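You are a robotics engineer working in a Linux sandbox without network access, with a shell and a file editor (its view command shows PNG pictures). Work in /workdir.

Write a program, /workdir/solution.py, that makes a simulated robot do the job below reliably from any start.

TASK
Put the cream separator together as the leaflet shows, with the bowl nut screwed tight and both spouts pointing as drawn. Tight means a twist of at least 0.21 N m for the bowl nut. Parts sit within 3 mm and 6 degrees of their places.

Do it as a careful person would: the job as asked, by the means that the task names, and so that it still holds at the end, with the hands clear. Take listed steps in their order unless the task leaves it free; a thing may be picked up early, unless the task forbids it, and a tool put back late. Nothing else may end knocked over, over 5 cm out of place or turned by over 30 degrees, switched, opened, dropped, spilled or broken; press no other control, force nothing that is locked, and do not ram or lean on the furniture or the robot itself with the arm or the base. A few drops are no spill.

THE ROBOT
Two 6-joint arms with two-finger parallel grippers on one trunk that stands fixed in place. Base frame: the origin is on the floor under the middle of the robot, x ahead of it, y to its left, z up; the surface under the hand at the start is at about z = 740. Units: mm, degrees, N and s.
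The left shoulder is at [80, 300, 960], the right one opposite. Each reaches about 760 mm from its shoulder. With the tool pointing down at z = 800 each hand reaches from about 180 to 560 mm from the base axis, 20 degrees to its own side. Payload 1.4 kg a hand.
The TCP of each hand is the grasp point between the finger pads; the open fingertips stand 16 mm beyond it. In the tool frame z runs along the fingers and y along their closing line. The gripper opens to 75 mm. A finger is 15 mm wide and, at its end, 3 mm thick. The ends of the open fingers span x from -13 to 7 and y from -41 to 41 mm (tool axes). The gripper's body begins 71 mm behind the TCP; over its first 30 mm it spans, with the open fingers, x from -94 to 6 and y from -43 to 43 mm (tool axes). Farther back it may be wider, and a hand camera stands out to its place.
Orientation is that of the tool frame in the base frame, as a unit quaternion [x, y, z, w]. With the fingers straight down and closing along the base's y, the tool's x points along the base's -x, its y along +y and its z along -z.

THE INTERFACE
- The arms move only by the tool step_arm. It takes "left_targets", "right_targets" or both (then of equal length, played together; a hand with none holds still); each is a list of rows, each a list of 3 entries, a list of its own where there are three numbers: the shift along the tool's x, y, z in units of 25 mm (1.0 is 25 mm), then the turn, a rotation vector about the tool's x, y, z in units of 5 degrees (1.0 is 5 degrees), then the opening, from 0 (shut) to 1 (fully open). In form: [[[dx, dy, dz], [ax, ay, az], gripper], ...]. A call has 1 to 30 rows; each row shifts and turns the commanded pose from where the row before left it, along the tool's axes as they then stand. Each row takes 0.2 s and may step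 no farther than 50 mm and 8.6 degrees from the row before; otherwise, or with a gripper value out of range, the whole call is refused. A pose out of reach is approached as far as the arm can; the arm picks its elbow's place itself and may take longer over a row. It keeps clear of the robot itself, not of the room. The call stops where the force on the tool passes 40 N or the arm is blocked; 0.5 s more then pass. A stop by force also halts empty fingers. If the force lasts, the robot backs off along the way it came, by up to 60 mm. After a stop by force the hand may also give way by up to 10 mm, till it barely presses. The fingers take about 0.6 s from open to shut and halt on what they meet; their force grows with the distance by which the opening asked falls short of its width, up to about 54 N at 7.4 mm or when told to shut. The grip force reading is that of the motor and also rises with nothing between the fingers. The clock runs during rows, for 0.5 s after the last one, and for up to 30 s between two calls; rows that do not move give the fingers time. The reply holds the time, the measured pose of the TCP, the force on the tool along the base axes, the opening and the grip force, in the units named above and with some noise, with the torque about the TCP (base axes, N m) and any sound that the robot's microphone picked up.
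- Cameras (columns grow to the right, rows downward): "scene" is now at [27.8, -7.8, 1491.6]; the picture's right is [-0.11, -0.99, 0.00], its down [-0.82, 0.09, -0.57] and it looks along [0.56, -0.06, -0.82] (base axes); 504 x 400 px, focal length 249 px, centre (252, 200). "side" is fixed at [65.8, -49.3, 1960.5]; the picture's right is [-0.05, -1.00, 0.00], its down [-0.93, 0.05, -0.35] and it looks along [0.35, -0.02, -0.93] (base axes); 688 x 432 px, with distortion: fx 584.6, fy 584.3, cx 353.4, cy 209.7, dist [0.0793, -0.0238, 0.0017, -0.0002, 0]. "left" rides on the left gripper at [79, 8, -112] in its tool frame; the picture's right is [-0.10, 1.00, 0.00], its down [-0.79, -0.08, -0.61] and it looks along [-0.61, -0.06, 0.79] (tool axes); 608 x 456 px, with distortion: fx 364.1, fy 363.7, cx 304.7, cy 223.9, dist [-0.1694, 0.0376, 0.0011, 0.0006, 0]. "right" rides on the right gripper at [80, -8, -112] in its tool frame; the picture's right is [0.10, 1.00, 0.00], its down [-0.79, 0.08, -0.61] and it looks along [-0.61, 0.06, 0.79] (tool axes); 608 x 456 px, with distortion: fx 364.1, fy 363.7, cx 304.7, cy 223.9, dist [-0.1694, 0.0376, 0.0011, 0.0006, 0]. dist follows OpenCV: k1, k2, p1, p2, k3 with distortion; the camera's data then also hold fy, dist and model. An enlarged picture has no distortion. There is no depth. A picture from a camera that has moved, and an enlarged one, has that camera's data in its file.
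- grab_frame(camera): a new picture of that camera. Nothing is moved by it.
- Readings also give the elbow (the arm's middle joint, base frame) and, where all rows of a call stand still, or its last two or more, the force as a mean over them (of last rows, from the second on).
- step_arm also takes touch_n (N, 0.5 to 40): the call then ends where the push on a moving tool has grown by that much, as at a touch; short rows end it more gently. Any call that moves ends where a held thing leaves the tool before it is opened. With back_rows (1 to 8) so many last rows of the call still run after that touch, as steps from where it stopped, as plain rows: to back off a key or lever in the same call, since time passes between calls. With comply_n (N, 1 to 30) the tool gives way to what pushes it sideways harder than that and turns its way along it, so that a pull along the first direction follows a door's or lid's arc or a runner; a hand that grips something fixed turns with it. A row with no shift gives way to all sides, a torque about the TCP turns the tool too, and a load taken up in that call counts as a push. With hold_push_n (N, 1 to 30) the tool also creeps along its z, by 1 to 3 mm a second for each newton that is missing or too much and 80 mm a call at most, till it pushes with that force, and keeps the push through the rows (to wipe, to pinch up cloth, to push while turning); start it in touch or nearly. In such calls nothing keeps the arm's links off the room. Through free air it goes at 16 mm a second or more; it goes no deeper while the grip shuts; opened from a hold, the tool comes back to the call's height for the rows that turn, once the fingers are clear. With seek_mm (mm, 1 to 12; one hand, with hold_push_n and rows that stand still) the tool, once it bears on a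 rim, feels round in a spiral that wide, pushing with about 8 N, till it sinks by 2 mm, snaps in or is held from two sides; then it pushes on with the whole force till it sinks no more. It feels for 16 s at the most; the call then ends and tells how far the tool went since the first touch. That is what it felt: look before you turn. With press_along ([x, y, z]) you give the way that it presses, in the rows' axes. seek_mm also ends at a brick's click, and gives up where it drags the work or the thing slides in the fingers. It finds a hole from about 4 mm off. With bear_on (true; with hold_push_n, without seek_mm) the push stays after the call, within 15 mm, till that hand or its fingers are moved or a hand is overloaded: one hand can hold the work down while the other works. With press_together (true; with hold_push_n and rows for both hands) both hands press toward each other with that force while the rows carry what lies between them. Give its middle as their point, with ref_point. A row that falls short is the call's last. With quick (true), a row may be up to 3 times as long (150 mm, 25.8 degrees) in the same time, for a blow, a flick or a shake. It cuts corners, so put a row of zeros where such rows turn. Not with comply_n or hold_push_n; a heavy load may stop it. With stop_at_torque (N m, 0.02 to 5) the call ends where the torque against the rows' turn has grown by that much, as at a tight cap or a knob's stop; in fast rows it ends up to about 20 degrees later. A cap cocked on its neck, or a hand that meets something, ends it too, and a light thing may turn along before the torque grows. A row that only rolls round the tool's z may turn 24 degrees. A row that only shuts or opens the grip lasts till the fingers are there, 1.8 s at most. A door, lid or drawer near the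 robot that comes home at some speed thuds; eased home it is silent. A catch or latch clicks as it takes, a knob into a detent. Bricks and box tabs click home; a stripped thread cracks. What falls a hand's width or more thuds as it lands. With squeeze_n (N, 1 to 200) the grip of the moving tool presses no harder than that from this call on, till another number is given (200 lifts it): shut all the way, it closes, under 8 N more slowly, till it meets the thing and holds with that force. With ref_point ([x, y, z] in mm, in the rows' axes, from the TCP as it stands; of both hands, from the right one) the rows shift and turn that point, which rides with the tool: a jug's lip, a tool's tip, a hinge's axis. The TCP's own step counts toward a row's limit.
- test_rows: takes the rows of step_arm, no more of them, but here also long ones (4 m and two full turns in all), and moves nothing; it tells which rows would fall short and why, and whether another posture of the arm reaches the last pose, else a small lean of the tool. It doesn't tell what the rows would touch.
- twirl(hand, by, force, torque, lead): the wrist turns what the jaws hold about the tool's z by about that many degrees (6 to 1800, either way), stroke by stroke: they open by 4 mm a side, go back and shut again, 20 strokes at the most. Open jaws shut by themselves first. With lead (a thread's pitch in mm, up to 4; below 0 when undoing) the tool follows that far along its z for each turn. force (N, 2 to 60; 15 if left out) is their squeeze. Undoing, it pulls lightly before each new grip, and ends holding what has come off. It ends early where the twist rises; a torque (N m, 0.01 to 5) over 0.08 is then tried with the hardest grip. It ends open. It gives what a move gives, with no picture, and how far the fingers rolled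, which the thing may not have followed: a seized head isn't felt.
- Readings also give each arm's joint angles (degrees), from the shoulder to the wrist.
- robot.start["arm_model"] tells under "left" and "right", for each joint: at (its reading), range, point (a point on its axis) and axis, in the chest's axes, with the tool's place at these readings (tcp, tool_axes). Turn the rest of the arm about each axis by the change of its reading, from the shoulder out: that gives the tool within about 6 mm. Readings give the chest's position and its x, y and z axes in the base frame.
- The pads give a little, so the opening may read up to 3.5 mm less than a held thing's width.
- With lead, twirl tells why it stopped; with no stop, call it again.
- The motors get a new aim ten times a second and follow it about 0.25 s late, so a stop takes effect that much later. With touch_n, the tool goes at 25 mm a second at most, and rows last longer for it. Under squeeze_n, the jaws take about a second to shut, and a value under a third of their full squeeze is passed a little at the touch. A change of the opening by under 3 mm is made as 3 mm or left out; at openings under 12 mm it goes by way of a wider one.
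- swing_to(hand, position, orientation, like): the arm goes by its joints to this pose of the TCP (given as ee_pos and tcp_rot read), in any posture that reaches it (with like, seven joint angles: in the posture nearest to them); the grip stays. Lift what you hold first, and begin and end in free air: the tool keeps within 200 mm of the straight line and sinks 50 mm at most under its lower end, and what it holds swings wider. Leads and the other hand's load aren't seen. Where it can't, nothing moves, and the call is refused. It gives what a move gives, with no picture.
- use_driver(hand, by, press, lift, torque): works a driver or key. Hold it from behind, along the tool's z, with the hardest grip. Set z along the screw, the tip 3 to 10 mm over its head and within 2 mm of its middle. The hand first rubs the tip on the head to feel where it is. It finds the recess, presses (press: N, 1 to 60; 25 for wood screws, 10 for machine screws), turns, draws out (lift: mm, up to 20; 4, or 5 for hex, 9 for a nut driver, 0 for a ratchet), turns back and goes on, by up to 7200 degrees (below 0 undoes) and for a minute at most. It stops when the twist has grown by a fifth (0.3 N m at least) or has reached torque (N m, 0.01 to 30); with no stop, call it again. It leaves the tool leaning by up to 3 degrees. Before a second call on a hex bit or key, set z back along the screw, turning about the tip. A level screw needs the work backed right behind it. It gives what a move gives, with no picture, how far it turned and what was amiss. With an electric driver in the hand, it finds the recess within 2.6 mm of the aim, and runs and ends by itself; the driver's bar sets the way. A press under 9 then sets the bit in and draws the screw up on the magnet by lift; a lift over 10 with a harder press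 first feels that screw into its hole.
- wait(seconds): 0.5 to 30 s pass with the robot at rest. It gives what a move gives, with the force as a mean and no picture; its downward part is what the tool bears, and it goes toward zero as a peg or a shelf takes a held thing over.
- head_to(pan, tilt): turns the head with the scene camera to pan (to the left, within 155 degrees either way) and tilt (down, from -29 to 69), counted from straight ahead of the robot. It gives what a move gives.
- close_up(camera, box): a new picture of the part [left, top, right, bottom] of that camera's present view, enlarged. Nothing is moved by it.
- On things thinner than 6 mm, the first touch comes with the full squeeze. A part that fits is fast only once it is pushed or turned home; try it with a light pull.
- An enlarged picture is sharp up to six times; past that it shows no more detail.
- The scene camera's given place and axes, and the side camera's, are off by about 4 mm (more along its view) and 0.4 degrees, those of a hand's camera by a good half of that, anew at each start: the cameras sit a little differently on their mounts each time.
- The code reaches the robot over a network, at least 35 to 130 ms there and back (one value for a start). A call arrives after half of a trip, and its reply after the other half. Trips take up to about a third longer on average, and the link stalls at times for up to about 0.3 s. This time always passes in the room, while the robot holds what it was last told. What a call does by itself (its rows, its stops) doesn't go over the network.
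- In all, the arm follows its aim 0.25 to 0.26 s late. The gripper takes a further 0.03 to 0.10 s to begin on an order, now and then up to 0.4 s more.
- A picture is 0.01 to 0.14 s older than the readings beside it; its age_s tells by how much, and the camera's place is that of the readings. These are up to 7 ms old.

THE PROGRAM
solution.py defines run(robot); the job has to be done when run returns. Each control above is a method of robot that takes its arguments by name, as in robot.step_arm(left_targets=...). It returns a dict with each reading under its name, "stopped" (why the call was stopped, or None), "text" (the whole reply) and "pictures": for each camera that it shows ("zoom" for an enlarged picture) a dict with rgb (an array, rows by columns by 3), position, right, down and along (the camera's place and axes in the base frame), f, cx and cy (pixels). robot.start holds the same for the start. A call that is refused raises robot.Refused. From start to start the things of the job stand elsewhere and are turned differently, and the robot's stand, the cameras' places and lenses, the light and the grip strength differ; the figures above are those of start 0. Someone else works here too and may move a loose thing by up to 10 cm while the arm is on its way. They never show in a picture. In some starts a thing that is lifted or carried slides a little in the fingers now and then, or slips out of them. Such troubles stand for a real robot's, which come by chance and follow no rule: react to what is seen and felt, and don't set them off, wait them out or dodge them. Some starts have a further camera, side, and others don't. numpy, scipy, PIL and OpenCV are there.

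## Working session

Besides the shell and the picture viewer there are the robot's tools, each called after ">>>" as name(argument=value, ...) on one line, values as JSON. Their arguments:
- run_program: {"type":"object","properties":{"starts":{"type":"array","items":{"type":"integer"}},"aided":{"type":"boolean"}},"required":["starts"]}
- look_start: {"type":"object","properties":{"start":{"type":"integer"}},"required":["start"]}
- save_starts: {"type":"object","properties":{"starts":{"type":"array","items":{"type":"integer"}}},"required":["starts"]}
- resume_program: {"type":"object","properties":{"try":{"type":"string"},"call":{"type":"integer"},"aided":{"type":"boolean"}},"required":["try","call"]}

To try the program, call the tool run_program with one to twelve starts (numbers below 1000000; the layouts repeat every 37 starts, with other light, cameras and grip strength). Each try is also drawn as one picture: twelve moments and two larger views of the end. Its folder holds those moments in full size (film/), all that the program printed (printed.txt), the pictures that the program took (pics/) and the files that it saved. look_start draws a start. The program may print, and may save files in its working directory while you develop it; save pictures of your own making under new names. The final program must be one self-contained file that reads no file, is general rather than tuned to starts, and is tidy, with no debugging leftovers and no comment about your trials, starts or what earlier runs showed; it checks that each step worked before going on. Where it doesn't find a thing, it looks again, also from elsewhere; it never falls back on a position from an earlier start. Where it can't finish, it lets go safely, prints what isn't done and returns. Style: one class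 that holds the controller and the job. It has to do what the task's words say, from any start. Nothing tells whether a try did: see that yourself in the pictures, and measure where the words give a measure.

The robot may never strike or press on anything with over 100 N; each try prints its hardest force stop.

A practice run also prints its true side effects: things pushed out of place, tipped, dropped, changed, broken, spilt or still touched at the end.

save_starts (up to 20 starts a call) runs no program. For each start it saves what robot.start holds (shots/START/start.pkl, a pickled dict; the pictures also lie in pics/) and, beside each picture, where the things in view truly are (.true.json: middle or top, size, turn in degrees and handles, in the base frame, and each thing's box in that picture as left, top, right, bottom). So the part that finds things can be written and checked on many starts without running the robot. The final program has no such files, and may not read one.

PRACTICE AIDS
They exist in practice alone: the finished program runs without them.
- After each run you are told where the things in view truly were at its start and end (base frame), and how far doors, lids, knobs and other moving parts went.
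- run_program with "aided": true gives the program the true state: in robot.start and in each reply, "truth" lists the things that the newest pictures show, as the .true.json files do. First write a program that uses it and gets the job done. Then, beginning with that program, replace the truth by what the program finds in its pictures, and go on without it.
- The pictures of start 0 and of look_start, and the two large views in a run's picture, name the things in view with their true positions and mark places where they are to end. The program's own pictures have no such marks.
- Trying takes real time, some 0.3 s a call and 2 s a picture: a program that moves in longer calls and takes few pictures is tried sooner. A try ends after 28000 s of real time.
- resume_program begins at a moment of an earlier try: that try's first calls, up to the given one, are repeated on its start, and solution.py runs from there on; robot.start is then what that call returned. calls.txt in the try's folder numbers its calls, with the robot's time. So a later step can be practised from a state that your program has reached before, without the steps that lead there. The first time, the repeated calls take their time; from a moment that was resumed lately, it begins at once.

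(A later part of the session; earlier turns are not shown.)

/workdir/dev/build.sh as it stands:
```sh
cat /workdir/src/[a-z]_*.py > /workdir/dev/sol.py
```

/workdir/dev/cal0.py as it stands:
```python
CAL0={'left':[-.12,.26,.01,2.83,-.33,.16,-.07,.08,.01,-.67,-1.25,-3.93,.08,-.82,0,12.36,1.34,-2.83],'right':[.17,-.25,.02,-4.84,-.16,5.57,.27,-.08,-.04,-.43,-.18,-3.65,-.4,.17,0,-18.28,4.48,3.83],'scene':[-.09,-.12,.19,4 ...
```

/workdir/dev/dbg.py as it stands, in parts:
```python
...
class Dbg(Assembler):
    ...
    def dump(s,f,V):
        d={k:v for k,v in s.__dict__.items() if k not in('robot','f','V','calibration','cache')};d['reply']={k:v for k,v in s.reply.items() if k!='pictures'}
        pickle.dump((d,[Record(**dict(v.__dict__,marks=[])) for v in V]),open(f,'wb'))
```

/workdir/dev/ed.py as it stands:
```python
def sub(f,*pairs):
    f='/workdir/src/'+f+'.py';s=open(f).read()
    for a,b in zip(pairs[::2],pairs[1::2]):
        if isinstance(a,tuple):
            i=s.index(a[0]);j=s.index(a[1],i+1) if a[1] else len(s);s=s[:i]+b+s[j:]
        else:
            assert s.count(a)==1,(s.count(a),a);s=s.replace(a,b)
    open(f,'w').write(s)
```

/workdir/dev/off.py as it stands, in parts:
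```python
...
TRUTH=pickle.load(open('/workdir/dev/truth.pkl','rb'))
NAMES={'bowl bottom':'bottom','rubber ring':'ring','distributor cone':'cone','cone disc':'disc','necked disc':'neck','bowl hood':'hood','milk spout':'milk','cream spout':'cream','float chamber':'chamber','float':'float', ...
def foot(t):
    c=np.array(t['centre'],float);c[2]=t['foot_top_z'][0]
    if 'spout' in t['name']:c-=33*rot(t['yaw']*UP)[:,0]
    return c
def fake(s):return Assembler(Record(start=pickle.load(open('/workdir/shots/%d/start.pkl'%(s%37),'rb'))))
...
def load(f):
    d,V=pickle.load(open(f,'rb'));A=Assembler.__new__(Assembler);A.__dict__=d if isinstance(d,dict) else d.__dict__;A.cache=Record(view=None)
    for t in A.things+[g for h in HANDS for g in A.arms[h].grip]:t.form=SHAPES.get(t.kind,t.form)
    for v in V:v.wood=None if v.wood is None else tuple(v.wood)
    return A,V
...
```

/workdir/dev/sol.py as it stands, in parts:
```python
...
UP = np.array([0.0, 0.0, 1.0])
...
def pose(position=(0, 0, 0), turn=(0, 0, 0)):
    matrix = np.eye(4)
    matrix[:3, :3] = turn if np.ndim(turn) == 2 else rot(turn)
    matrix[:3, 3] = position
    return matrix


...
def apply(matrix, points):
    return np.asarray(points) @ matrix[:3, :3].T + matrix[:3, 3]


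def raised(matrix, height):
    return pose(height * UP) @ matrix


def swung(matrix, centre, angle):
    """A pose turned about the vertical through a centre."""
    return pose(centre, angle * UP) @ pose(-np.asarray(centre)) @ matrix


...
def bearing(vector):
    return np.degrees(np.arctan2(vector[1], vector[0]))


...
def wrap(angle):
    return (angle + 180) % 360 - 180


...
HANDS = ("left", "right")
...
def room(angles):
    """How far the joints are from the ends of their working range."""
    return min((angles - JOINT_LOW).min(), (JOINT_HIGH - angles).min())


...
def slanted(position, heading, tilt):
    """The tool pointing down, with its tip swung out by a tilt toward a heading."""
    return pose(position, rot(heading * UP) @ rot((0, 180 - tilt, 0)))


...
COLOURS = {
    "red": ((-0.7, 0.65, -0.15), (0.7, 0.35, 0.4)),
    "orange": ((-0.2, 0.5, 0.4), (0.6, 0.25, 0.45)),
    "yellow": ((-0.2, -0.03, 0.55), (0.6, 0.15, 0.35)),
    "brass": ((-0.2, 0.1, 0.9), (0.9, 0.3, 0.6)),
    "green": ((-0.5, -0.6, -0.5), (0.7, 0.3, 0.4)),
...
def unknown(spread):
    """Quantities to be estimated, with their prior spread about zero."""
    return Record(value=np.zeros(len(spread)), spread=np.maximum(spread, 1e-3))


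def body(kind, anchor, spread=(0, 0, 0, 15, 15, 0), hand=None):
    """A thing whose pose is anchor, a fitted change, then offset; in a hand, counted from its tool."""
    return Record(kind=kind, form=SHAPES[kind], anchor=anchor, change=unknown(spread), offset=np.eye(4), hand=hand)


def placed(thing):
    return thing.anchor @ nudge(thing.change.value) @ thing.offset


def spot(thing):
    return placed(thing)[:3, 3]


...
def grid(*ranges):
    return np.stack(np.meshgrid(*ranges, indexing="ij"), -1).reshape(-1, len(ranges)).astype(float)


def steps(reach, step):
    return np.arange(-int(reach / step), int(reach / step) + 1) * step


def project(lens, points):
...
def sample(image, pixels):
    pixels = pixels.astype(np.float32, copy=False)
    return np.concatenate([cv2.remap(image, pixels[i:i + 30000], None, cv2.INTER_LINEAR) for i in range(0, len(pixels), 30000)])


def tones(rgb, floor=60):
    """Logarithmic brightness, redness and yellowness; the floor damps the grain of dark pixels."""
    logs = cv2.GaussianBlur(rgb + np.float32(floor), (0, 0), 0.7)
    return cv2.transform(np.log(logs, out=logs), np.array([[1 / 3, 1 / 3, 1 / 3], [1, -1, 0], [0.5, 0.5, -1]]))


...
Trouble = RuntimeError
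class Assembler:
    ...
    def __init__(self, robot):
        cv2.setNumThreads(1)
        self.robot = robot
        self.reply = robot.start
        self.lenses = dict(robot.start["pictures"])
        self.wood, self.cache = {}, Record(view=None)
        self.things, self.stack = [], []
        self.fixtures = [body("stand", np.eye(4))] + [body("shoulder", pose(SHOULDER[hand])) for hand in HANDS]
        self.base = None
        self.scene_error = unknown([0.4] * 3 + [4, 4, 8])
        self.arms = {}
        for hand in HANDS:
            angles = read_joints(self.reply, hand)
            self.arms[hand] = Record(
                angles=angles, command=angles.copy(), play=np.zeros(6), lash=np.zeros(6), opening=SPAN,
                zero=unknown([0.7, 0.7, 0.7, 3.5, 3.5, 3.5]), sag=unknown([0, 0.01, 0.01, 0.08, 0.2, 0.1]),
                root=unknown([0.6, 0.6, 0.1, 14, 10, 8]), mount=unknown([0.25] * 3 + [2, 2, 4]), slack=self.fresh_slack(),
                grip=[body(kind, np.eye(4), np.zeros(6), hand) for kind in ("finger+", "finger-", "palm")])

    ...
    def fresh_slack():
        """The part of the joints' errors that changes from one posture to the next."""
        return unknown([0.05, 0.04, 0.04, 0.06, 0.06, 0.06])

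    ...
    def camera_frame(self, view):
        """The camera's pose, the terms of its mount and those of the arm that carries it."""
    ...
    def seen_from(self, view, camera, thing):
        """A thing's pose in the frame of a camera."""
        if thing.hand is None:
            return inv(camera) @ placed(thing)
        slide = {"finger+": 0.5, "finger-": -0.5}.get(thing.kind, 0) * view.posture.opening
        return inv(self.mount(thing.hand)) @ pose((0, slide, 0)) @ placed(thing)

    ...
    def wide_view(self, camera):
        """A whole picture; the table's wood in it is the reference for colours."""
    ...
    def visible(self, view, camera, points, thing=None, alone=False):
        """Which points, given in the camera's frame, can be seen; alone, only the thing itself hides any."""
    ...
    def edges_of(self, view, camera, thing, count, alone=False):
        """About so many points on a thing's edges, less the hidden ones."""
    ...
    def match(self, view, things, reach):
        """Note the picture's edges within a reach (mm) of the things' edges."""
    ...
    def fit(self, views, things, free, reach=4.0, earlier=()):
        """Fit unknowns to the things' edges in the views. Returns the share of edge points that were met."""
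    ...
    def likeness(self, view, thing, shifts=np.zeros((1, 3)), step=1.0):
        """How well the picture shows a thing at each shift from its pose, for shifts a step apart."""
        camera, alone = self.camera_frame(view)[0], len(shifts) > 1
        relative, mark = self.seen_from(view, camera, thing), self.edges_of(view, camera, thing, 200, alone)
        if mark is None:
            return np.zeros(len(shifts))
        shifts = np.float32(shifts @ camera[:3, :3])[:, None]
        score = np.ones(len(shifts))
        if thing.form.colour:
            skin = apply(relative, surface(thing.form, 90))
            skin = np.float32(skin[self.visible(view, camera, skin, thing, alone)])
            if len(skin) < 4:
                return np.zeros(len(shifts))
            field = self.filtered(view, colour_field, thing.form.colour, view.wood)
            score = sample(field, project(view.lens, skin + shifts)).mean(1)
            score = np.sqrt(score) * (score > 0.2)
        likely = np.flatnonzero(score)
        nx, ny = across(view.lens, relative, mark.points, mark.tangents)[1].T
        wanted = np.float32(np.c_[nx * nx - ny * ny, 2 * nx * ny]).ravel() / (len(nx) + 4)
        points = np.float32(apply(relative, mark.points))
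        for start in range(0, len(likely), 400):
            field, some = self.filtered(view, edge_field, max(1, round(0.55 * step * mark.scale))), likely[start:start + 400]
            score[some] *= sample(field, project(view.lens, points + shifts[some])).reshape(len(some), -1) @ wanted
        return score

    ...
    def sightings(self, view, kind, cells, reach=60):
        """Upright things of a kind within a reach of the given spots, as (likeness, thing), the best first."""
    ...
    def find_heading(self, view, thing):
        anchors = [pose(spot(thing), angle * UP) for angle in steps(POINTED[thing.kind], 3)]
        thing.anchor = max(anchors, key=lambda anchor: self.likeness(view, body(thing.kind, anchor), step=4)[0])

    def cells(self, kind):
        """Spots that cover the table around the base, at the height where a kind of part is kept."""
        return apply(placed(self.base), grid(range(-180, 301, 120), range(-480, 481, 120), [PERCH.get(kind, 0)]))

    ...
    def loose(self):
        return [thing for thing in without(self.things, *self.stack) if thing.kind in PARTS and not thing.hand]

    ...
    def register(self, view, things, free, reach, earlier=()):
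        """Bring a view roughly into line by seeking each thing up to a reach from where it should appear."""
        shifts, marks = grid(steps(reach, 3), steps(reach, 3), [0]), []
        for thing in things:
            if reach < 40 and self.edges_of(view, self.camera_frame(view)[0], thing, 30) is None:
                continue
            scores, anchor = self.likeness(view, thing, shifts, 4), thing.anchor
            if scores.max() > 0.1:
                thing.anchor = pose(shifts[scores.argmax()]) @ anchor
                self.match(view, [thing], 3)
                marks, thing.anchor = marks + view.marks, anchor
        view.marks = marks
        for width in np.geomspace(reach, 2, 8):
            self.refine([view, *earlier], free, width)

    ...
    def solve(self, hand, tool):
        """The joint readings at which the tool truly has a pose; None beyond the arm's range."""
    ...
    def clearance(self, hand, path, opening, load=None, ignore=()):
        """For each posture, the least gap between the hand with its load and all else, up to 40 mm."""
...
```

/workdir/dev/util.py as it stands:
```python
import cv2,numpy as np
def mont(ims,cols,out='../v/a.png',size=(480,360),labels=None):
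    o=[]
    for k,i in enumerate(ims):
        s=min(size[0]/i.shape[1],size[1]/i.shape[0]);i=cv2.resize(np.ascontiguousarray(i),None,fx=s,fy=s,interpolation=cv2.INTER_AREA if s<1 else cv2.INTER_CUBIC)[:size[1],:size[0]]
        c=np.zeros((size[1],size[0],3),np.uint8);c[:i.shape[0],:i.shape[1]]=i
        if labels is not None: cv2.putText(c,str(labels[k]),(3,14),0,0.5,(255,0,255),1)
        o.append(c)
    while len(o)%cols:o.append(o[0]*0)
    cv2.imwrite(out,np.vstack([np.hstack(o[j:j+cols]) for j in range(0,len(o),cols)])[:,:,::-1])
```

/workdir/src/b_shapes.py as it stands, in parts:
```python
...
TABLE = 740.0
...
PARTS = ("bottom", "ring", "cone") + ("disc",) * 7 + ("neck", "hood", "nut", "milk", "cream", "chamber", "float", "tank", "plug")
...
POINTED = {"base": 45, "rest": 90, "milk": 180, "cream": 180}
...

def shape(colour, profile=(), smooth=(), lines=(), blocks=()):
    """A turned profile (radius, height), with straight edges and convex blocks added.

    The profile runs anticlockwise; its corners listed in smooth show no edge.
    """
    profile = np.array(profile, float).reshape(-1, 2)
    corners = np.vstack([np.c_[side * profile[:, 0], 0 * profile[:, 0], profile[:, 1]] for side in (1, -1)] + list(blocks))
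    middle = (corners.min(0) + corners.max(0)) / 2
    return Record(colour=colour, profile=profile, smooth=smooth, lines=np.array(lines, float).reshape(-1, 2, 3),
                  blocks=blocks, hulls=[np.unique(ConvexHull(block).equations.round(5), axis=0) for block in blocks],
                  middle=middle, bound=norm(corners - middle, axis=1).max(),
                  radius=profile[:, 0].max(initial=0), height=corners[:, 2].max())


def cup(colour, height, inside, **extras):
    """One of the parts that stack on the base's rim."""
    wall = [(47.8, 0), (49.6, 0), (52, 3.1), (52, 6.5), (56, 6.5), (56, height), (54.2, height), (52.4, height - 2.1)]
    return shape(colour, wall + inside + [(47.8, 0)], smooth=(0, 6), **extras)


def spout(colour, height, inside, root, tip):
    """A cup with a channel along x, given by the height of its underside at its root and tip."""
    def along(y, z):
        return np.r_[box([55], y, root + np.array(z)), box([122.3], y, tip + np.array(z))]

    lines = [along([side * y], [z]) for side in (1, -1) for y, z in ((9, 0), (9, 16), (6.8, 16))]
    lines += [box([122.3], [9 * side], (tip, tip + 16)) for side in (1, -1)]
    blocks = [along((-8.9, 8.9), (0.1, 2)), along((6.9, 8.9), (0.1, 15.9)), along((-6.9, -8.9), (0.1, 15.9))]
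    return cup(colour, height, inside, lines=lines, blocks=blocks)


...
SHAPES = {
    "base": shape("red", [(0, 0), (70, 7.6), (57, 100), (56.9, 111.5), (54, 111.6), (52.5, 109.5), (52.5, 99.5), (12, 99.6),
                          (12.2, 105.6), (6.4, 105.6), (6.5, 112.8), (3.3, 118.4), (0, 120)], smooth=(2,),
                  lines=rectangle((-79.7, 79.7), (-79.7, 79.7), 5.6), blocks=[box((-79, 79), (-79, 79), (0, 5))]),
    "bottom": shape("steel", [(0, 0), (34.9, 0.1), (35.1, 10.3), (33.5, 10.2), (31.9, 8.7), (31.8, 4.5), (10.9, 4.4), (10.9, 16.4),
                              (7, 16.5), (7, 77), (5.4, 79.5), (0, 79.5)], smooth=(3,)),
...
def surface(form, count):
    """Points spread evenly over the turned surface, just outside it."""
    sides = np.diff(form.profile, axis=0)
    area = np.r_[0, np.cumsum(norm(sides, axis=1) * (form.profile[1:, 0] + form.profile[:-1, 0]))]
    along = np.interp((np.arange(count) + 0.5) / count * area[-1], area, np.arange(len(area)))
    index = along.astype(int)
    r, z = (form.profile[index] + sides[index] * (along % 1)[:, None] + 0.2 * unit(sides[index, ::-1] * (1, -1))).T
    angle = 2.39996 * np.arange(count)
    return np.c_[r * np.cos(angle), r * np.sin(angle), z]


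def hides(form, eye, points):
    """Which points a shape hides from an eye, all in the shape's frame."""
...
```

View /workdir/v/a.png

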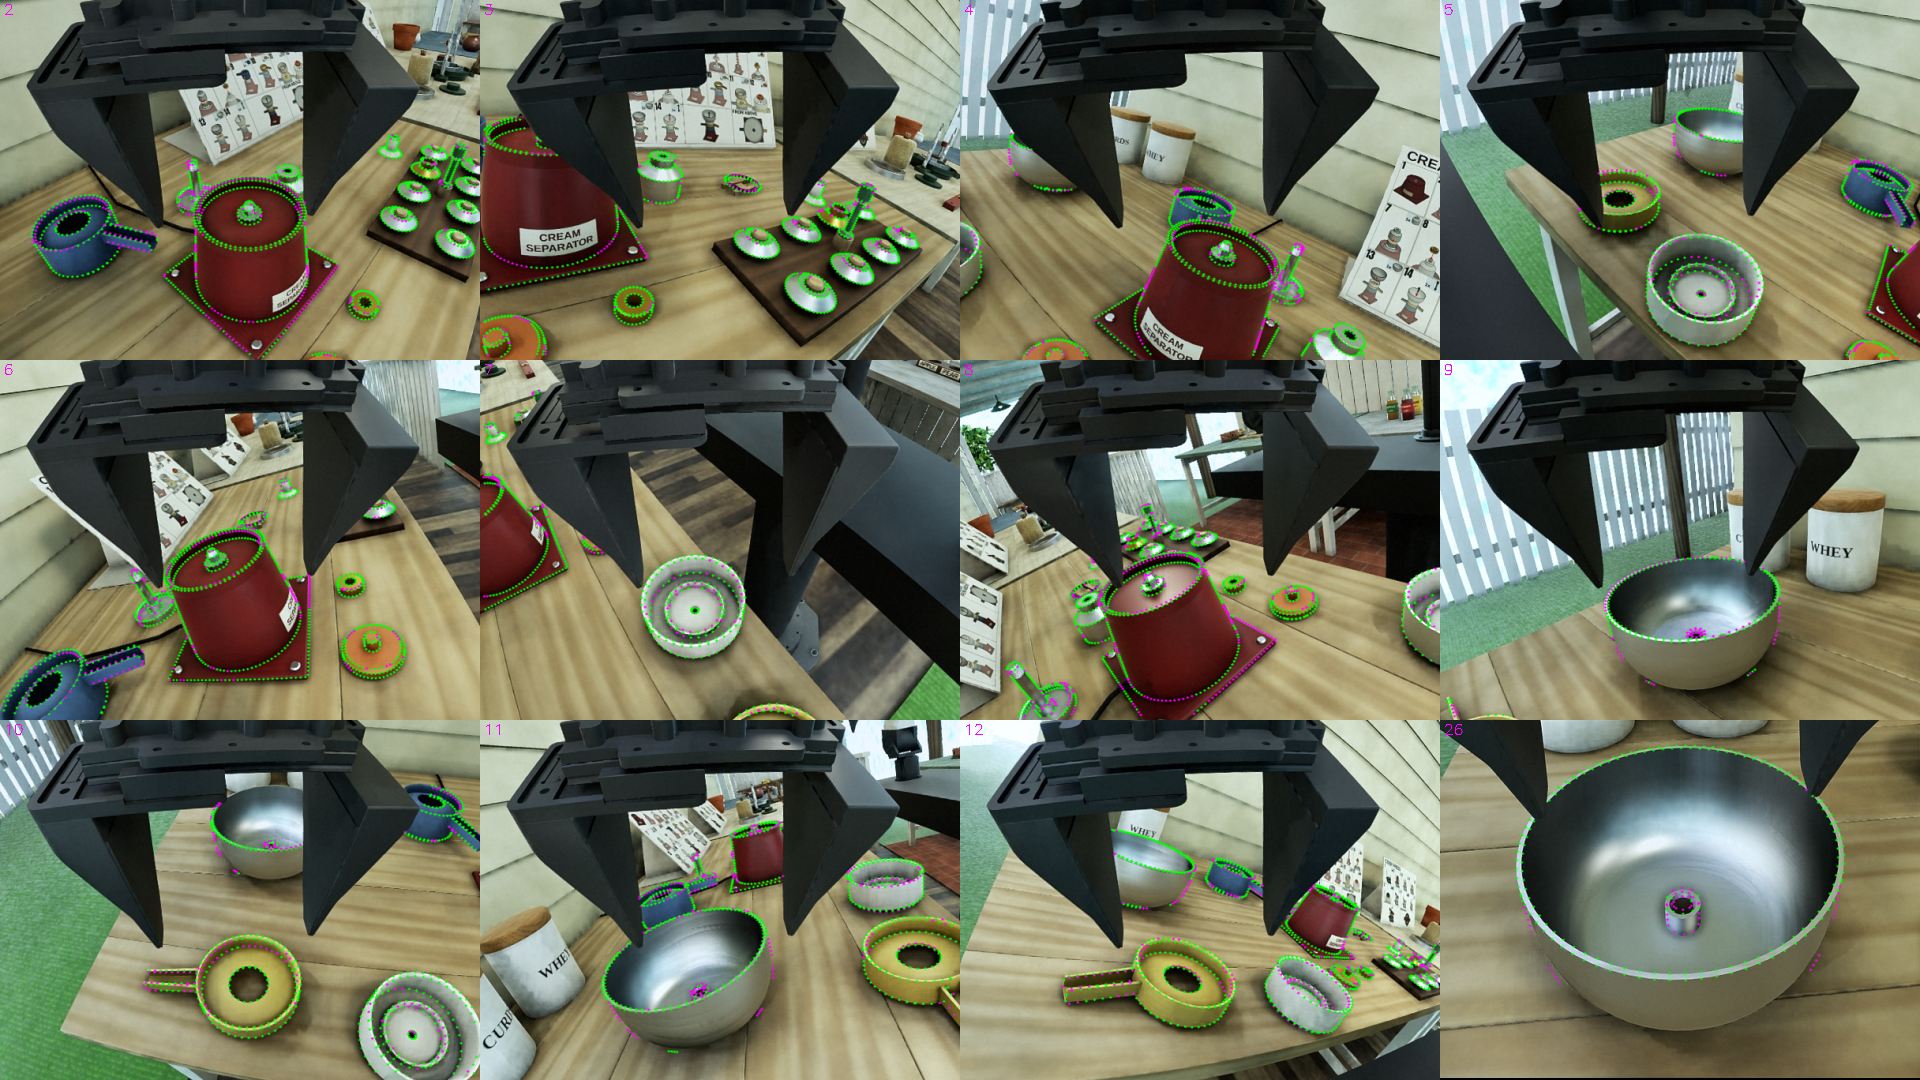

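```bash
cd /workdir/dev; python - <<'E'
from ed import *
sub('e_see','unknown([0.05, 0.04, 0.04, 0.06, 0.06, 0.06])','unknown([0.08, 0.05, 0.07, 0.12, 0.15, 0.08])',
'root=unknown([0.6, 0.6, 0.1, 14, 10, 8])','root=unknown([0.6, 1.2, 0.1, 14, 10, 8])')
sub('b_shapes','lines=(), blocks=()):','lines=(), blocks=(), patches=()):','''    The profile runs anticlockwise; its corners listed in smooth show no edge.
''','''    The profile runs anticlockwise; its corners listed in smooth show no edge.
    Patches are points on the blocks that show the colour too.
''','                  middle=middle, bound','                  patches=np.reshape(patches, (-1, 3)), middle=middle, bound',
'    return np.c_[r * np.cos(angle), r * np.sin(angle), z]\n\n\ndef hides','    return np.r_[np.c_[r * np.cos(angle), r * np.sin(angle), z], form.patches]\n\n\ndef hides',
'    return cup(colour, height, inside, lines=lines, blocks=blocks)','''    patches = [np.linspace(*along([side * y], [z]), 8)[1:] for side in (1, -1) for y, z in ((9.2, 8), (6.6, 9), (2, 2.3))]
    return cup(colour, height, inside, lines=lines, blocks=blocks, patches=patches)''')
sub('f_find','steps(POINTED[thing.kind], 3)]','steps(POINTED[thing.kind], 2)]','step=4)[0])','step=3)[0])',
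('        shifts, marks = grid(steps(reach, 3)','            if scores.max() > 0.1'),'''        camera, step, marks = self.camera_frame(view)[0], min(3, reach / 9), []
        shifts = grid(steps(reach, step), steps(reach, step), [0]) @ camera[:3, :3].T
        for thing in things:
            if reach < 40 and self.edges_of(view, camera, thing, 40) is None:
                continue
            scores, anchor = self.likeness(view, thing, shifts, 1.3 * step), thing.anchor
''','''                thing.anchor = pose(shifts[scores.argmax()]) @ anchor
                self.match(view, [thing], 3)''','''                axes = self.tool(thing.hand)[:3, :3] if thing.hand else np.eye(3)
                thing.anchor = pose(shifts[scores.argmax()] @ axes) @ anchor
                self.match(view, [thing], step)''','np.geomspace(reach, 2, 8)','np.geomspace(reach, 0.7 * step, 8)')
sub('e_see','len(shifts) > 1\n','abs(shifts).max() > 30\n')
E
cat > ../src/d_parts.py <<'E'


# ------------------------------------------------------------------ handling


def handling(height, point, width, opening, force, seat, stops, wall=0.0, drop=0.0, tilts=(15, 70), heading=None):
    """How a part is taken and fitted.

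    It is gripped at a height over its foot, with a point of the tool, across its axis or on
    a wall at that radius. Its foot pauses at the stops, and is let go a drop above its seat;
    these heights count from the table. A heading is counted from the base's.
    """
    return Record(**locals())


HANDLING = {
    "bottom": handling(34, (1, 0, 8), 14, 42, 200, 105.7, [126]),
    "ring": handling(2, (2, 0, 12), 4, 18, 10, 110.5, [192, 128], wall=28.8, drop=10, tilts=(10, 45)),
    "cone": handling(25, (1, 0, 8), 21, 45, 25, 122.3, [188]),
    "disc": handling(1, (2, 0, 10), 52, 66, 10, 123.8, [188, 158], drop=5, tilts=(5, 45)),
    "neck": handling(17.5, (2, 0, 10), 27, 45, 15, 144.8, [188, 158], tilts=(5, 55)),
    "hood": handling(53.5, (2, 0, 9), 35, 55, 30, 114.8, [190, 138]),
    "nut": handling(7, (3, 0, 11), 32, 48, 14, 185, [190], tilts=(5, 45)),
    "milk": handling(53.5, (0, 0, 10), 4, 17, 200, 105, [192, 118], wall=54.3, heading=90),
    "cream": handling(27, (0, 0, 8), 4, 18, 200, 157, [192, 170], wall=54.3, heading=-90),
    "chamber": handling(33, (-1, 0, 7), 4, 20, 200, 184, [197], wall=54.3),
    "float": handling(20.5, (2, 0, 10), 14, 34, 20, 193.3, [232, 208], tilts=(5, 55)),
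    "tank": handling(71, (-3, 0, 3), 4, 22, 200, 220, [233], wall=86.7),
    "plug": handling(81, (1, 0, 8), 18, 38, 25, 231, [254]),
}


def grasp(kind, foot, heading, tilt, side):
    """The tool's pose for gripping an upright part."""
    way = HANDLING[kind]
    return slanted(foot + way.height * UP, heading, tilt) @ pose((0, side * way.wall, 0) - np.array(way.point))


def approach(kind, tool):
    """The tool's poses for a look at a part, just above it, and in its grasp."""
    above = raised(tool, min(SHAPES[kind].height - HANDLING[kind].height + 17, 36))
    return above @ pose((0, 0, -45)), above, tool
E
cat > ../src/h_plan.py <<'E'

    # -------------------------------------------------------------- planning

    def seat(self, kind, height=None):
        """Where the foot of the next part of a kind belongs, or a point at another height on that axis."""
        below = sum(thing.kind == kind for thing in self.stack)
        return spot(self.base) + (height or HANDLING[kind].seat + 3 * below) * UP

    def effort(self, hand, tools):
        """How awkward the poses are for the arm, and its postures there."""
        path = []
        for tool in tools:
            path.append(self.solve(hand, tool))
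            if path[-1] is None or room(path[-1]) < 0 or path[-1][2] > 60:
                return np.inf, path
        return max((angles[5] / 70) ** 2 + 2 * np.exp(-room(angles) / 5) for angles in path), path

    def crowding(self, path, hand, thing, least):
        """How tight the hand's room is at these postures, with its fingers open round a part."""
        opening = HANDLING[thing.kind].opening
        gap = self.clearance(hand, path, opening, ignore=[thing]).min()
        if gap < least or thing.kind in POINTED and self.clearance(hand, path, opening).min() < least - 4:
            return np.inf
        return 5 * np.exp((least - gap) / 6)

    def plan(self, thing):
        """The best hand and grasp for taking a part to its seat."""
        kind, way, options = thing.kind, HANDLING[thing.kind], []
        feet = [self.seat(kind, way.stops[0] + 8), self.seat(kind) + way.drop * UP]
        turn = 0 if way.heading is None else bearing(placed(self.base)[:, 0]) + way.heading - bearing(placed(thing)[:, 0])
        for hand, tilt, side in product(HANDS, range(way.tilts[0], way.tilts[1] + 1, 5), (1, -1) if way.wall else (0,)):
            takes, puts = [], []
            for heading in range(-180, 180, 10):
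                high, low = (grasp(kind, foot, heading + turn, tilt, side) for foot in feet)
                twisted = [swung(low, feet[1], -TWISTS[kind])] if kind in TWISTS else []
                takes.append((heading, *self.effort(hand, approach(kind, grasp(kind, spot(thing), heading, tilt, side))[::-1])))
                puts.append((heading, *self.effort(hand, [high, *twisted, *approach(kind, low)])))
            for take, put in product(*([entry for entry in entries if entry[1] < np.inf] for entries in (takes, puts))):
                amiss = 0 if way.heading is None else abs(wrap(put[0] - take[0]))
                cost = take[1] + put[1] + ((tilt - 20) / 20) ** 2 + 5 * (amiss > 0) + amiss / 30
                options.append((cost, hand, tilt, side, take, put))
        best, tight = Record(cost=np.inf), {}
        for cost, hand, tilt, side, take, put in sorted(options, key=lambda option: option[0]):
            if cost > best.cost - 0.5:
                break
            for entry, least in ((take, 3), (put, -4)):
                if id(entry) not in tight:
                    tight[id(entry)] = self.crowding(entry[2], hand, thing, least)
                cost += tight[id(entry)]
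            if cost < best.cost:
                best = Record(cost=cost, hand=hand, tilt=tilt, side=side, take=take[0], put=put[0] + turn, final=put[0] == take[0])
        if best.cost == np.inf:
            raise Trouble("there is no way to grip it")
        return best
E
echo 'TWISTS = {"bottom": 65, "nut": 70}' > /tmp/x; python - <<'E'
from ed import *
sub('d_parts','}\n\n\ndef grasp','}\nTWISTS = {"bottom": 65, "nut": 70}\n\n\ndef grasp')
E
cat > lay.py <<'E'
from off import *
out={}
for s in range(37):
    best={}
    for cam in('side','scene'):
        A=fake(s);p=A.reply['pictures'][cam];p=dict(p,rgb=cv2.resize(p['rgb'],None,fx=2,fy=2,interpolation=cv2.INTER_CUBIC),f=2*p['f'],fy=2*p.get('fy',p['f']),cx=2*p['cx'],cy=2*p['cy'])
        A.robot.grab_frame=lambda camera:{'pictures':{'scene':p}};v=A.wide_view('scene')
        A.things=[body(NAMES[t['name']],pose(foot(t),t['yaw']*UP)) for t in TRUTH[s]]
        for k in('base','tank','nut'):
            F=A.sightings(v,k,grid((420,540),(-120,0,120),[TABLE]) if k=='base' else A.cells(k))
            if F and F[0][0]>best.get(k,[0])[0]:best[k]=(F[0][0],placed(F[0][1]))
            if k=='base':A.base=body('base',best[k][1]);A.things.append(A.base)
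    out[s]=best;B=best['base'][1];print(s,B[:2,3].round(),'%.0f'%bearing(B[:,0]),*['%s %.2f %s'%(k,best[k][0],(best[k][1]-B)[:2,3].round()) for k in best if k!='base'],end=' | ')
pickle.dump(out,open('lay.pkl','wb'))
E
python lay.py
```

```text
0 [ 455. -125.] -0 tank 0.53 [ 93. 380.] nut 0.61 [126. -63.] | 1 [492. -14.] -0 tank 0.53 [108. 445.] nut 0.51 [ 133. -131.] | 2 [492.  79.] -0 tank 0.54 [ 70. 363.] nut 0.45 [  34. -139.] | 3 [ 506. -121.] 0 tank 0.40 [ -3. 421.] nut 0.53 [-214.  -78.] | 4 [401. -69.] -0 tank 0.51 [ 76. 332.] nut 0.60 [ -10. -163.] | 5 [454.  30.] 0 tank 0.53 [127. 449.] nut 0.49 [-201.  -46.] | Traceback (most recent call last):
  File "/workdir/dev/lay.py", line 12, in <module>
    if k=='base':A.base=body('base',best[k][1]);A.things.append(A.base)
                                    ~~~~^^^
KeyError: 'base'
```

```bash
cd /workdir/dev; sed -i "s/for cam in('side','scene')/for cam in('scene','side')/" lay.py; python lay.py | tr -d '.' | tr -s ' ' | sed 's/tank 0//g; s/nut 0//g'
cat > feas.py <<'E'
from off import *
import sys
LAY=pickle.load(open('lay.pkl','rb'))
def layout(s):
    A=fake(s);A.things=[body(NAMES[t['name']],pose(foot(t),t['yaw']*UP)) for t in TRUTH[s]];D=[t for t in A.things if t.kind in('disc','neck')];c=np.mean([spot(t) for t in D],0)*[1,1,0]
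    ring=[t for t in A.things if t.kind=='ring'][0]
    A.things+=[body('plug',pose(c+756*UP)),body('rack',pose(c+740*UP,(bearing(placed(D[0])[:,0])+90)*UP)),body('rest',raised(placed(ring),-9))]+[body(k,LAY[s][k][1]) for k in('nut','tank','base')]
    A.base=A.things[-1];A.stack=[A.base];return A
if __name__=='__main__':
  for s in eval(sys.argv[1]):
    A=layout(s);o=[];t0=time.time()
    for kind in PARTS:
        t=max((t for t in A.loose() if t.kind==kind),key=lambda t:spot(t)[1]-3*spot(t)[0])
        for k in range(3):
            try:p=A.plan(t)
            except Trouble:o.append(kind.upper()+'!');p=Record(final=1,put=0,take=0)
            else:
                if p.cost>7:o.append('%s %s%d %.0f'%(kind,p.hand[0],p.tilt,p.cost))
            t.anchor=pose(A.seat(kind),(bearing(placed(t)[:,0])+p.put-p.take)*UP)
            if p.final or HANDLING[kind].heading is None:break
        A.stack.append(t)
    print(s,'%.0fs'%(time.time()-t0),', '.join(o),flush=True)
E
echo; python feas.py 'range(0,37,2)' > /tmp/a & sleep 1; python feas.py 'range(1,37,2)'; wait; cat /tmp/a
```

```text
0 [ 455 -125] -0 53 [ 93 380] 61 [126 -63] | 1 [492 -14] -0 53 [108 445] 51 [ 133 -131] | Traceback (most recent call last):
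  File "/workdir/dev/lay.py", line 12, in <module>
    if k=='base':A.base=body('base',best[k][1]);A.things.append(A.base)
                                    ~~~~^^^
KeyError: 'base'
Traceback (most recent call last):
  File "/workdir/dev/feas.py", line 3, in <module>
    LAY=pickle.load(open('lay.pkl','rb'))
                    ~~~~^^^^^^^^^^^^^^^^
FileNotFoundError: [Errno 2] No such file or directory: 'lay.pkl'
Traceback (most recent call last):
  File "/workdir/dev/feas.py", line 3, in <module>
    LAY=pickle.load(open('lay.pkl','rb'))
                    ~~~~^^^^^^^^^^^^^^^^
FileNotFoundError: [Errno 2] No such file or directory: 'lay.pkl'
```

```bash
cd /workdir/dev; sed -i "s/            if k=='base':A.base/            if 'base' not in best:print('NOBASE',cam,v.wood);break\n            if k=='base':A.base/" lay.py; python lay.py | tr -d '.' | tr -s ' ' | sed 's/tank 0//g; s/nut 0//g'
echo; python feas.py 'range(0,37,2)' > /tmp/a & sleep 1; python feas.py 'range(1,37,2)'; wait; cat /tmp/a
```

```text
0 [ 455 -125] -0 53 [ 93 380] 61 [126 -63] | 1 [492 -14] -0 53 [108 445] 51 [ 133 -131] | NOBASE scene (npfloat32(5067794), npfloat32(011779006), npfloat32(0369698))
2 [492 79] -0 54 [ 70 363] 45 [ 34 -139] | 3 [ 506 -121] 0 35 [ -5 422] 54 [-214 -77] | NOBASE scene (npfloat32(45344467), npfloat32(0057986207), npfloat32(01859094))
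4 [401 -69] -0 51 [ 76 332] 60 [ -10 -163] | 5 [454 30] 0 53 [127 449] 49 [-201 -46] | 6 [450 26] 1 55 [139 367] 53 [-97 11] | 7 [403 -68] -0 52 [104 360] 52 [-48 153] | NOBASE scene (npfloat32(48682165), npfloat32(009647872), npfloat32(03593601))
8 [ 497 -122] 0 50 [ 77 411] 31 [-132 -47] | 9 [453 83] 0 57 [ 98 426] 40 [-10 187] | 10 [449 35] -0 54 [ 56 409] 43 [-122 71] | 11 [447 29] 0 58 [ 92 434] 56 [127 -90] | 12 [ 458 -128] 0 47 [120 393] 57 [125 81] | 13 [455 27] 0 43 [101 446] 60 [ 106 -155] | 14 [498 -72] 0 53 [122 476] 35 [-124 -27] | 15 [493 78] 1 52 [130 357] 50 [-71 -99] | 16 [505 -74] -0 44 [ 95 374] 48 [-232 -324] | 17 [448 -73] 0 56 [ 93 365] 51 [-142 -60] | 18 [493 -17] -0 53 [102 396] 52 [160 -82] | 19 [505 -71] -0 63 [ 38 433] 61 [ 8 -162] | 20 [455 -72] -1 40 [ 27 379] 61 [-135 28] | NOBASE scene (npfloat32(44662323), npfloat32(008120124), npfloat32(031934375))
21 [447 -70] -0 58 [129 384] 44 [-135 26] | 22 [438 -66] 2 53 [150 389] 53 [-130 -32] | 23 [503 -19] -0 55 [ 89 401] 54 [-157 1] | 24 [490 81] 1 49 [106 454] 57 [ 111 -167] | 25 [500 23] -0 54 [ 68 428] 57 [ 8 -141] | 26 [446 21] 0 57 [ 98 479] 41 [-33 129] | 27 [502 83] -0 52 [ 54 442] 42 [-192 -26] | 28 [449 -72] -0 35 [ 37 417] 44 [-137 -28] | NOBASE scene (npfloat32(4453555), npfloat32(004562189), npfloat32(032930413))
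29 [448 -70] -0 57 [ 27 406] 35 [ 19 -121] | 30 [ 502 -120] -0 57 [ 92 473] 53 [ 144 -275] | 31 [498 -64] -1 54 [134 401] 56 [ 112 -149] | 32 [456 83] -0 50 [ 67 410] 46 [-214 90] | 33 [502 -73] 24 50 [ 91 454] 54 [ 102 -100] | 34 [499 28] -1 56 [107 379] 45 [-202 -85] | 35 [458 -16] -0 35 [141 397] 57 [-222 77] | 36 [496 82] 0 48 [137 359] 50 [-195 28] | 
1 12s ring r25 8, milk l35 9
3 12s ring r25 8
5 12s ring r25 8
7 15s ring r25 9
9 14s ring l30 7, DISC!
11 13s ring r25 8, disc r20 8
13 13s ring r25 7
15 13s ring l45 7, milk l30 8
17 14s ring r25 9
19 12s ring r25 8
21 14s ring r25 8
23 12s milk l35 9
25 11s ring r25 8
27 12s ring r35 9, milk l30 10
29 13s ring r25 8
31 12s ring r25 8
33 12s ring r25 8
35 13s ring r25 8
0 13s ring r25 8
2 11s ring l45 7
4 14s ring r20 10, DISC!, DISC!, DISC!
6 14s ring r25 8, DISC!, NUT!
8 15s ring r25 8, milk l55 10, cream r40 9
10 14s disc r35 8
12 14s ring r25 8, cream l50 8
14 12s ring r25 8
16 13s ring r25 8, NUT!, cream l35 9
18 12s ring r25 8
20 14s ring r25 9
22 14s ring r25 9, milk l30 10
24 12s ring l45 7, milk l30 9
26 13s 
28 14s ring r25 8
30 13s ring r25 7, cream l40 10
32 14s ring l45 7
34 12s ring r25 8
36 11s 
```

```bash
cd /workdir/dev; cat > t.py <<'E'
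from off import *
ims=[];L=[]
for s,c in[(2,'scene'),(4,'scene'),(8,'scene'),(21,'scene'),(29,'scene'),(33,'scene'),(6,'scene'),(16,'scene')]:
    ims.append(fake(s).reply['pictures'][c]['rgb'][90:330,90:410]);L.append(s)
mont(ims,4,size=(480,360),labels=L)
E
python t.py
```

```text
(no output)
```

View /workdir/v/a.png

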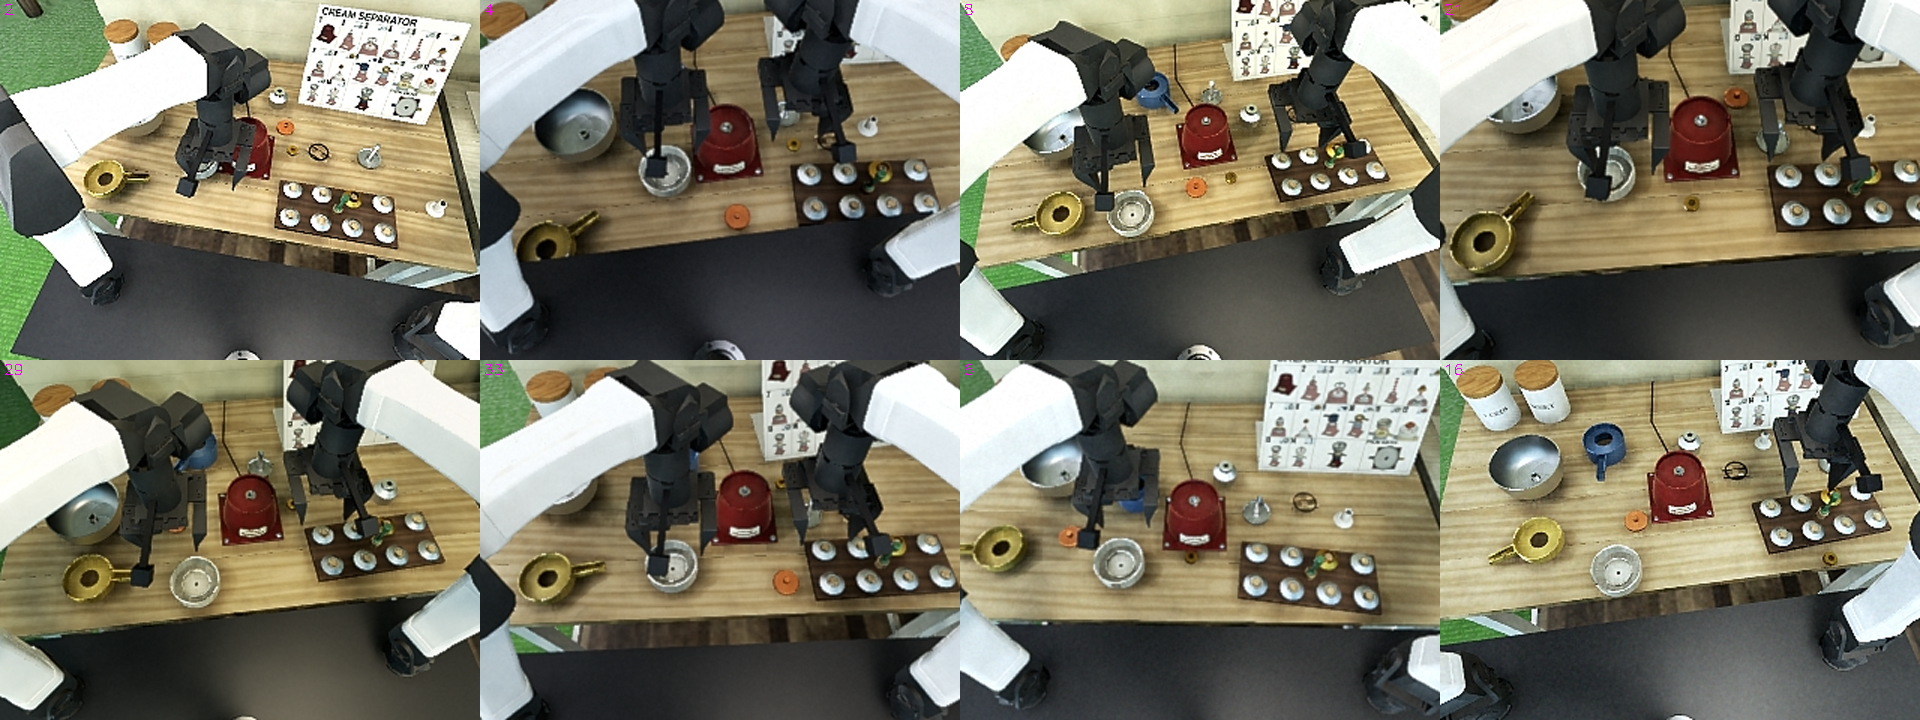

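```bash
cd /workdir/dev; cat > col.py <<'E'
from feas import *
S={}
def take(A,v,src):
    C=A.camera_frame(v)[0]
    for m in v.marks:
        t=m.thing
        if t.form.colour and len(t.form.profile) and m.hits.mean()>.55 and m.scale>.7:
            k=apply(A.seen_from(v,C,t),surface(t.form,150));k=k[A.visible(v,C,k,t)]
            if len(k)>20:S.setdefault(t.kind,[]).append((src,sample(tones(v.lens['rgb'],12),project(v.lens,k)[None])[0]-v.wood))
for s in range(37):
    A=layout(s);p=A.reply['pictures']['side'];p=dict(p,rgb=cv2.resize(p['rgb'],None,fx=2,fy=2,interpolation=cv2.INTER_CUBIC),f=2*p['f'],fy=2*p.get('fy',p['f']),cx=2*p['cx'],cy=2*p['cy'])
    A.robot.grab_frame=lambda camera:{'pictures':{'scene':p}};v=A.wide_view('scene');A.fit([v],A.things[:16],[A.scene_error],12);A.fit([v],A.things,[t.change for t in A.things],6);take(A,v,'s')
for s in(1,8,19):
    A,V=load('c%d.pkl'%s)
    for v in V:take(A,v,'h')
pickle.dump(S,open('col.pkl','wb'))
for k,L in S.items():
    X=np.vstack([x for _,x in L]);M=np.array([np.median(x,0) for _,x in L]);m,sp=np.array(COLOURS[SHAPES[k].colour]);sc=[(1/(1+(((x-m)/sp)**2).sum(1)**3)).mean() for _,x in L]
    print(k,len(L),'med',np.median(X,0),'p10',np.percentile(X,10,0),'p90',np.percentile(X,90,0),'viewmin',M.min(0),'max',M.max(0),'score',np.percentile(sc,[0,10,50]))
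E
python col.py
```

```text
bottom 33 med [-0.02 -0.13 -0.28] p10 [-0.43 -0.18 -0.38] p90 [ 0.28 -0.01 -0.03] viewmin [-0.36 -0.17 -0.39] max [ 0.24 -0.1  -0.22] score [0.58 0.61 0.71]
ring 44 med [-1.07  0.02  0.02] p10 [-1.6  -0.04 -0.12] p90 [-0.45  0.09  0.19] viewmin [-1.52 -0.05 -0.1 ] max [-0.77  0.12  0.21] score [0.03 0.04 0.24]
cone 38 med [ 0.3  -0.11 -0.3 ] p10 [-0.08 -0.14 -0.36] p90 [ 0.49 -0.07 -0.19] viewmin [-0.02 -0.14 -0.37] max [ 0.5  -0.05 -0.24] score [0.37 0.51 0.7 ]
disc 370 med [ 0.2  -0.11 -0.3 ] p10 [-0.21 -0.19 -0.44] p90 [ 0.51 -0.04 -0.14] viewmin [-0.24 -0.2  -0.44] max [ 0.7  -0.03  0.  ] score [0.08 0.59 0.71]
neck 60 med [-0.39  0.11  0.57] p10 [-1.04 -0.03  0.21] p90 [0.11 0.25 0.98] viewmin [-0.73 -0.01  0.27] max [-0.02  0.24  0.93] score [0.36 0.45 0.59]
hood 46 med [-0.06 -0.08 -0.2 ] p10 [-0.56 -0.15 -0.39] p90 [0.41 0.01 0.03] viewmin [-0.42 -0.12 -0.28] max [ 0.12 -0.01 -0.06] score [0.34 0.37 0.46]
milk 51 med [-0.63 -0.4  -0.76] p10 [-1.47 -0.55 -0.94] p90 [-0.2  -0.15 -0.38] viewmin [-0.98 -0.47 -0.88] max [-0.36 -0.29 -0.63] score [0.38 0.45 0.61]
cream 38 med [-0.29 -0.    0.31] p10 [-0.93 -0.05  0.07] p90 [0.14 0.08 0.62] viewmin [-0.52 -0.03  0.2 ] max [-0.12  0.05  0.43] score [0.23 0.29 0.41]
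chamber 39 med [ 0.06 -0.11 -0.26] p10 [-0.45 -0.16 -0.35] p90 [ 0.37 -0.05 -0.13] viewmin [-0.32 -0.16 -0.33] max [ 0.24 -0.03 -0.05] score [0.02 0.4  0.52]
float 40 med [-0.2   0.31  0.37] p10 [-0.83  0.18  0.15] p90 [0.05 0.46 0.62] viewmin [-0.49  0.15  0.1 ] max [0.19 0.47 0.71] score [0.14 0.27 0.55]
nut 37 med [-0.47  0.12  0.6 ] p10 [-1.23  0.04  0.28] p90 [-0.04  0.31  0.98] viewmin [-0.99 -0.02  0.02] max [0.11 0.2  0.83] score [0.1  0.39 0.6 ]
plug 43 med [-0.58 -0.43 -0.17] p10 [-0.97 -0.63 -0.29] p90 [-0.11 -0.15 -0.01] viewmin [-0.88 -0.58 -0.25] max [-0.25 -0.29 -0.03] score [0.07 0.25 0.39]
base 43 med [-0.86  0.68  0.17] p10 [-1.44  0.21 -0.16] p90 [-0.24  0.91  0.34] viewmin [-1.12  0.53  0.04] max [-0.58  0.78  0.23] score [0.18 0.26 0.39]
tank 23 med [-0.26 -0.16 -0.32] p10 [-1.02 -0.26 -0.49] p90 [0.32 0.   0.02] viewmin [-0.6  -0.18 -0.4 ] max [-0.05 -0.06 -0.13] score [0.36 0.43 0.52]
```

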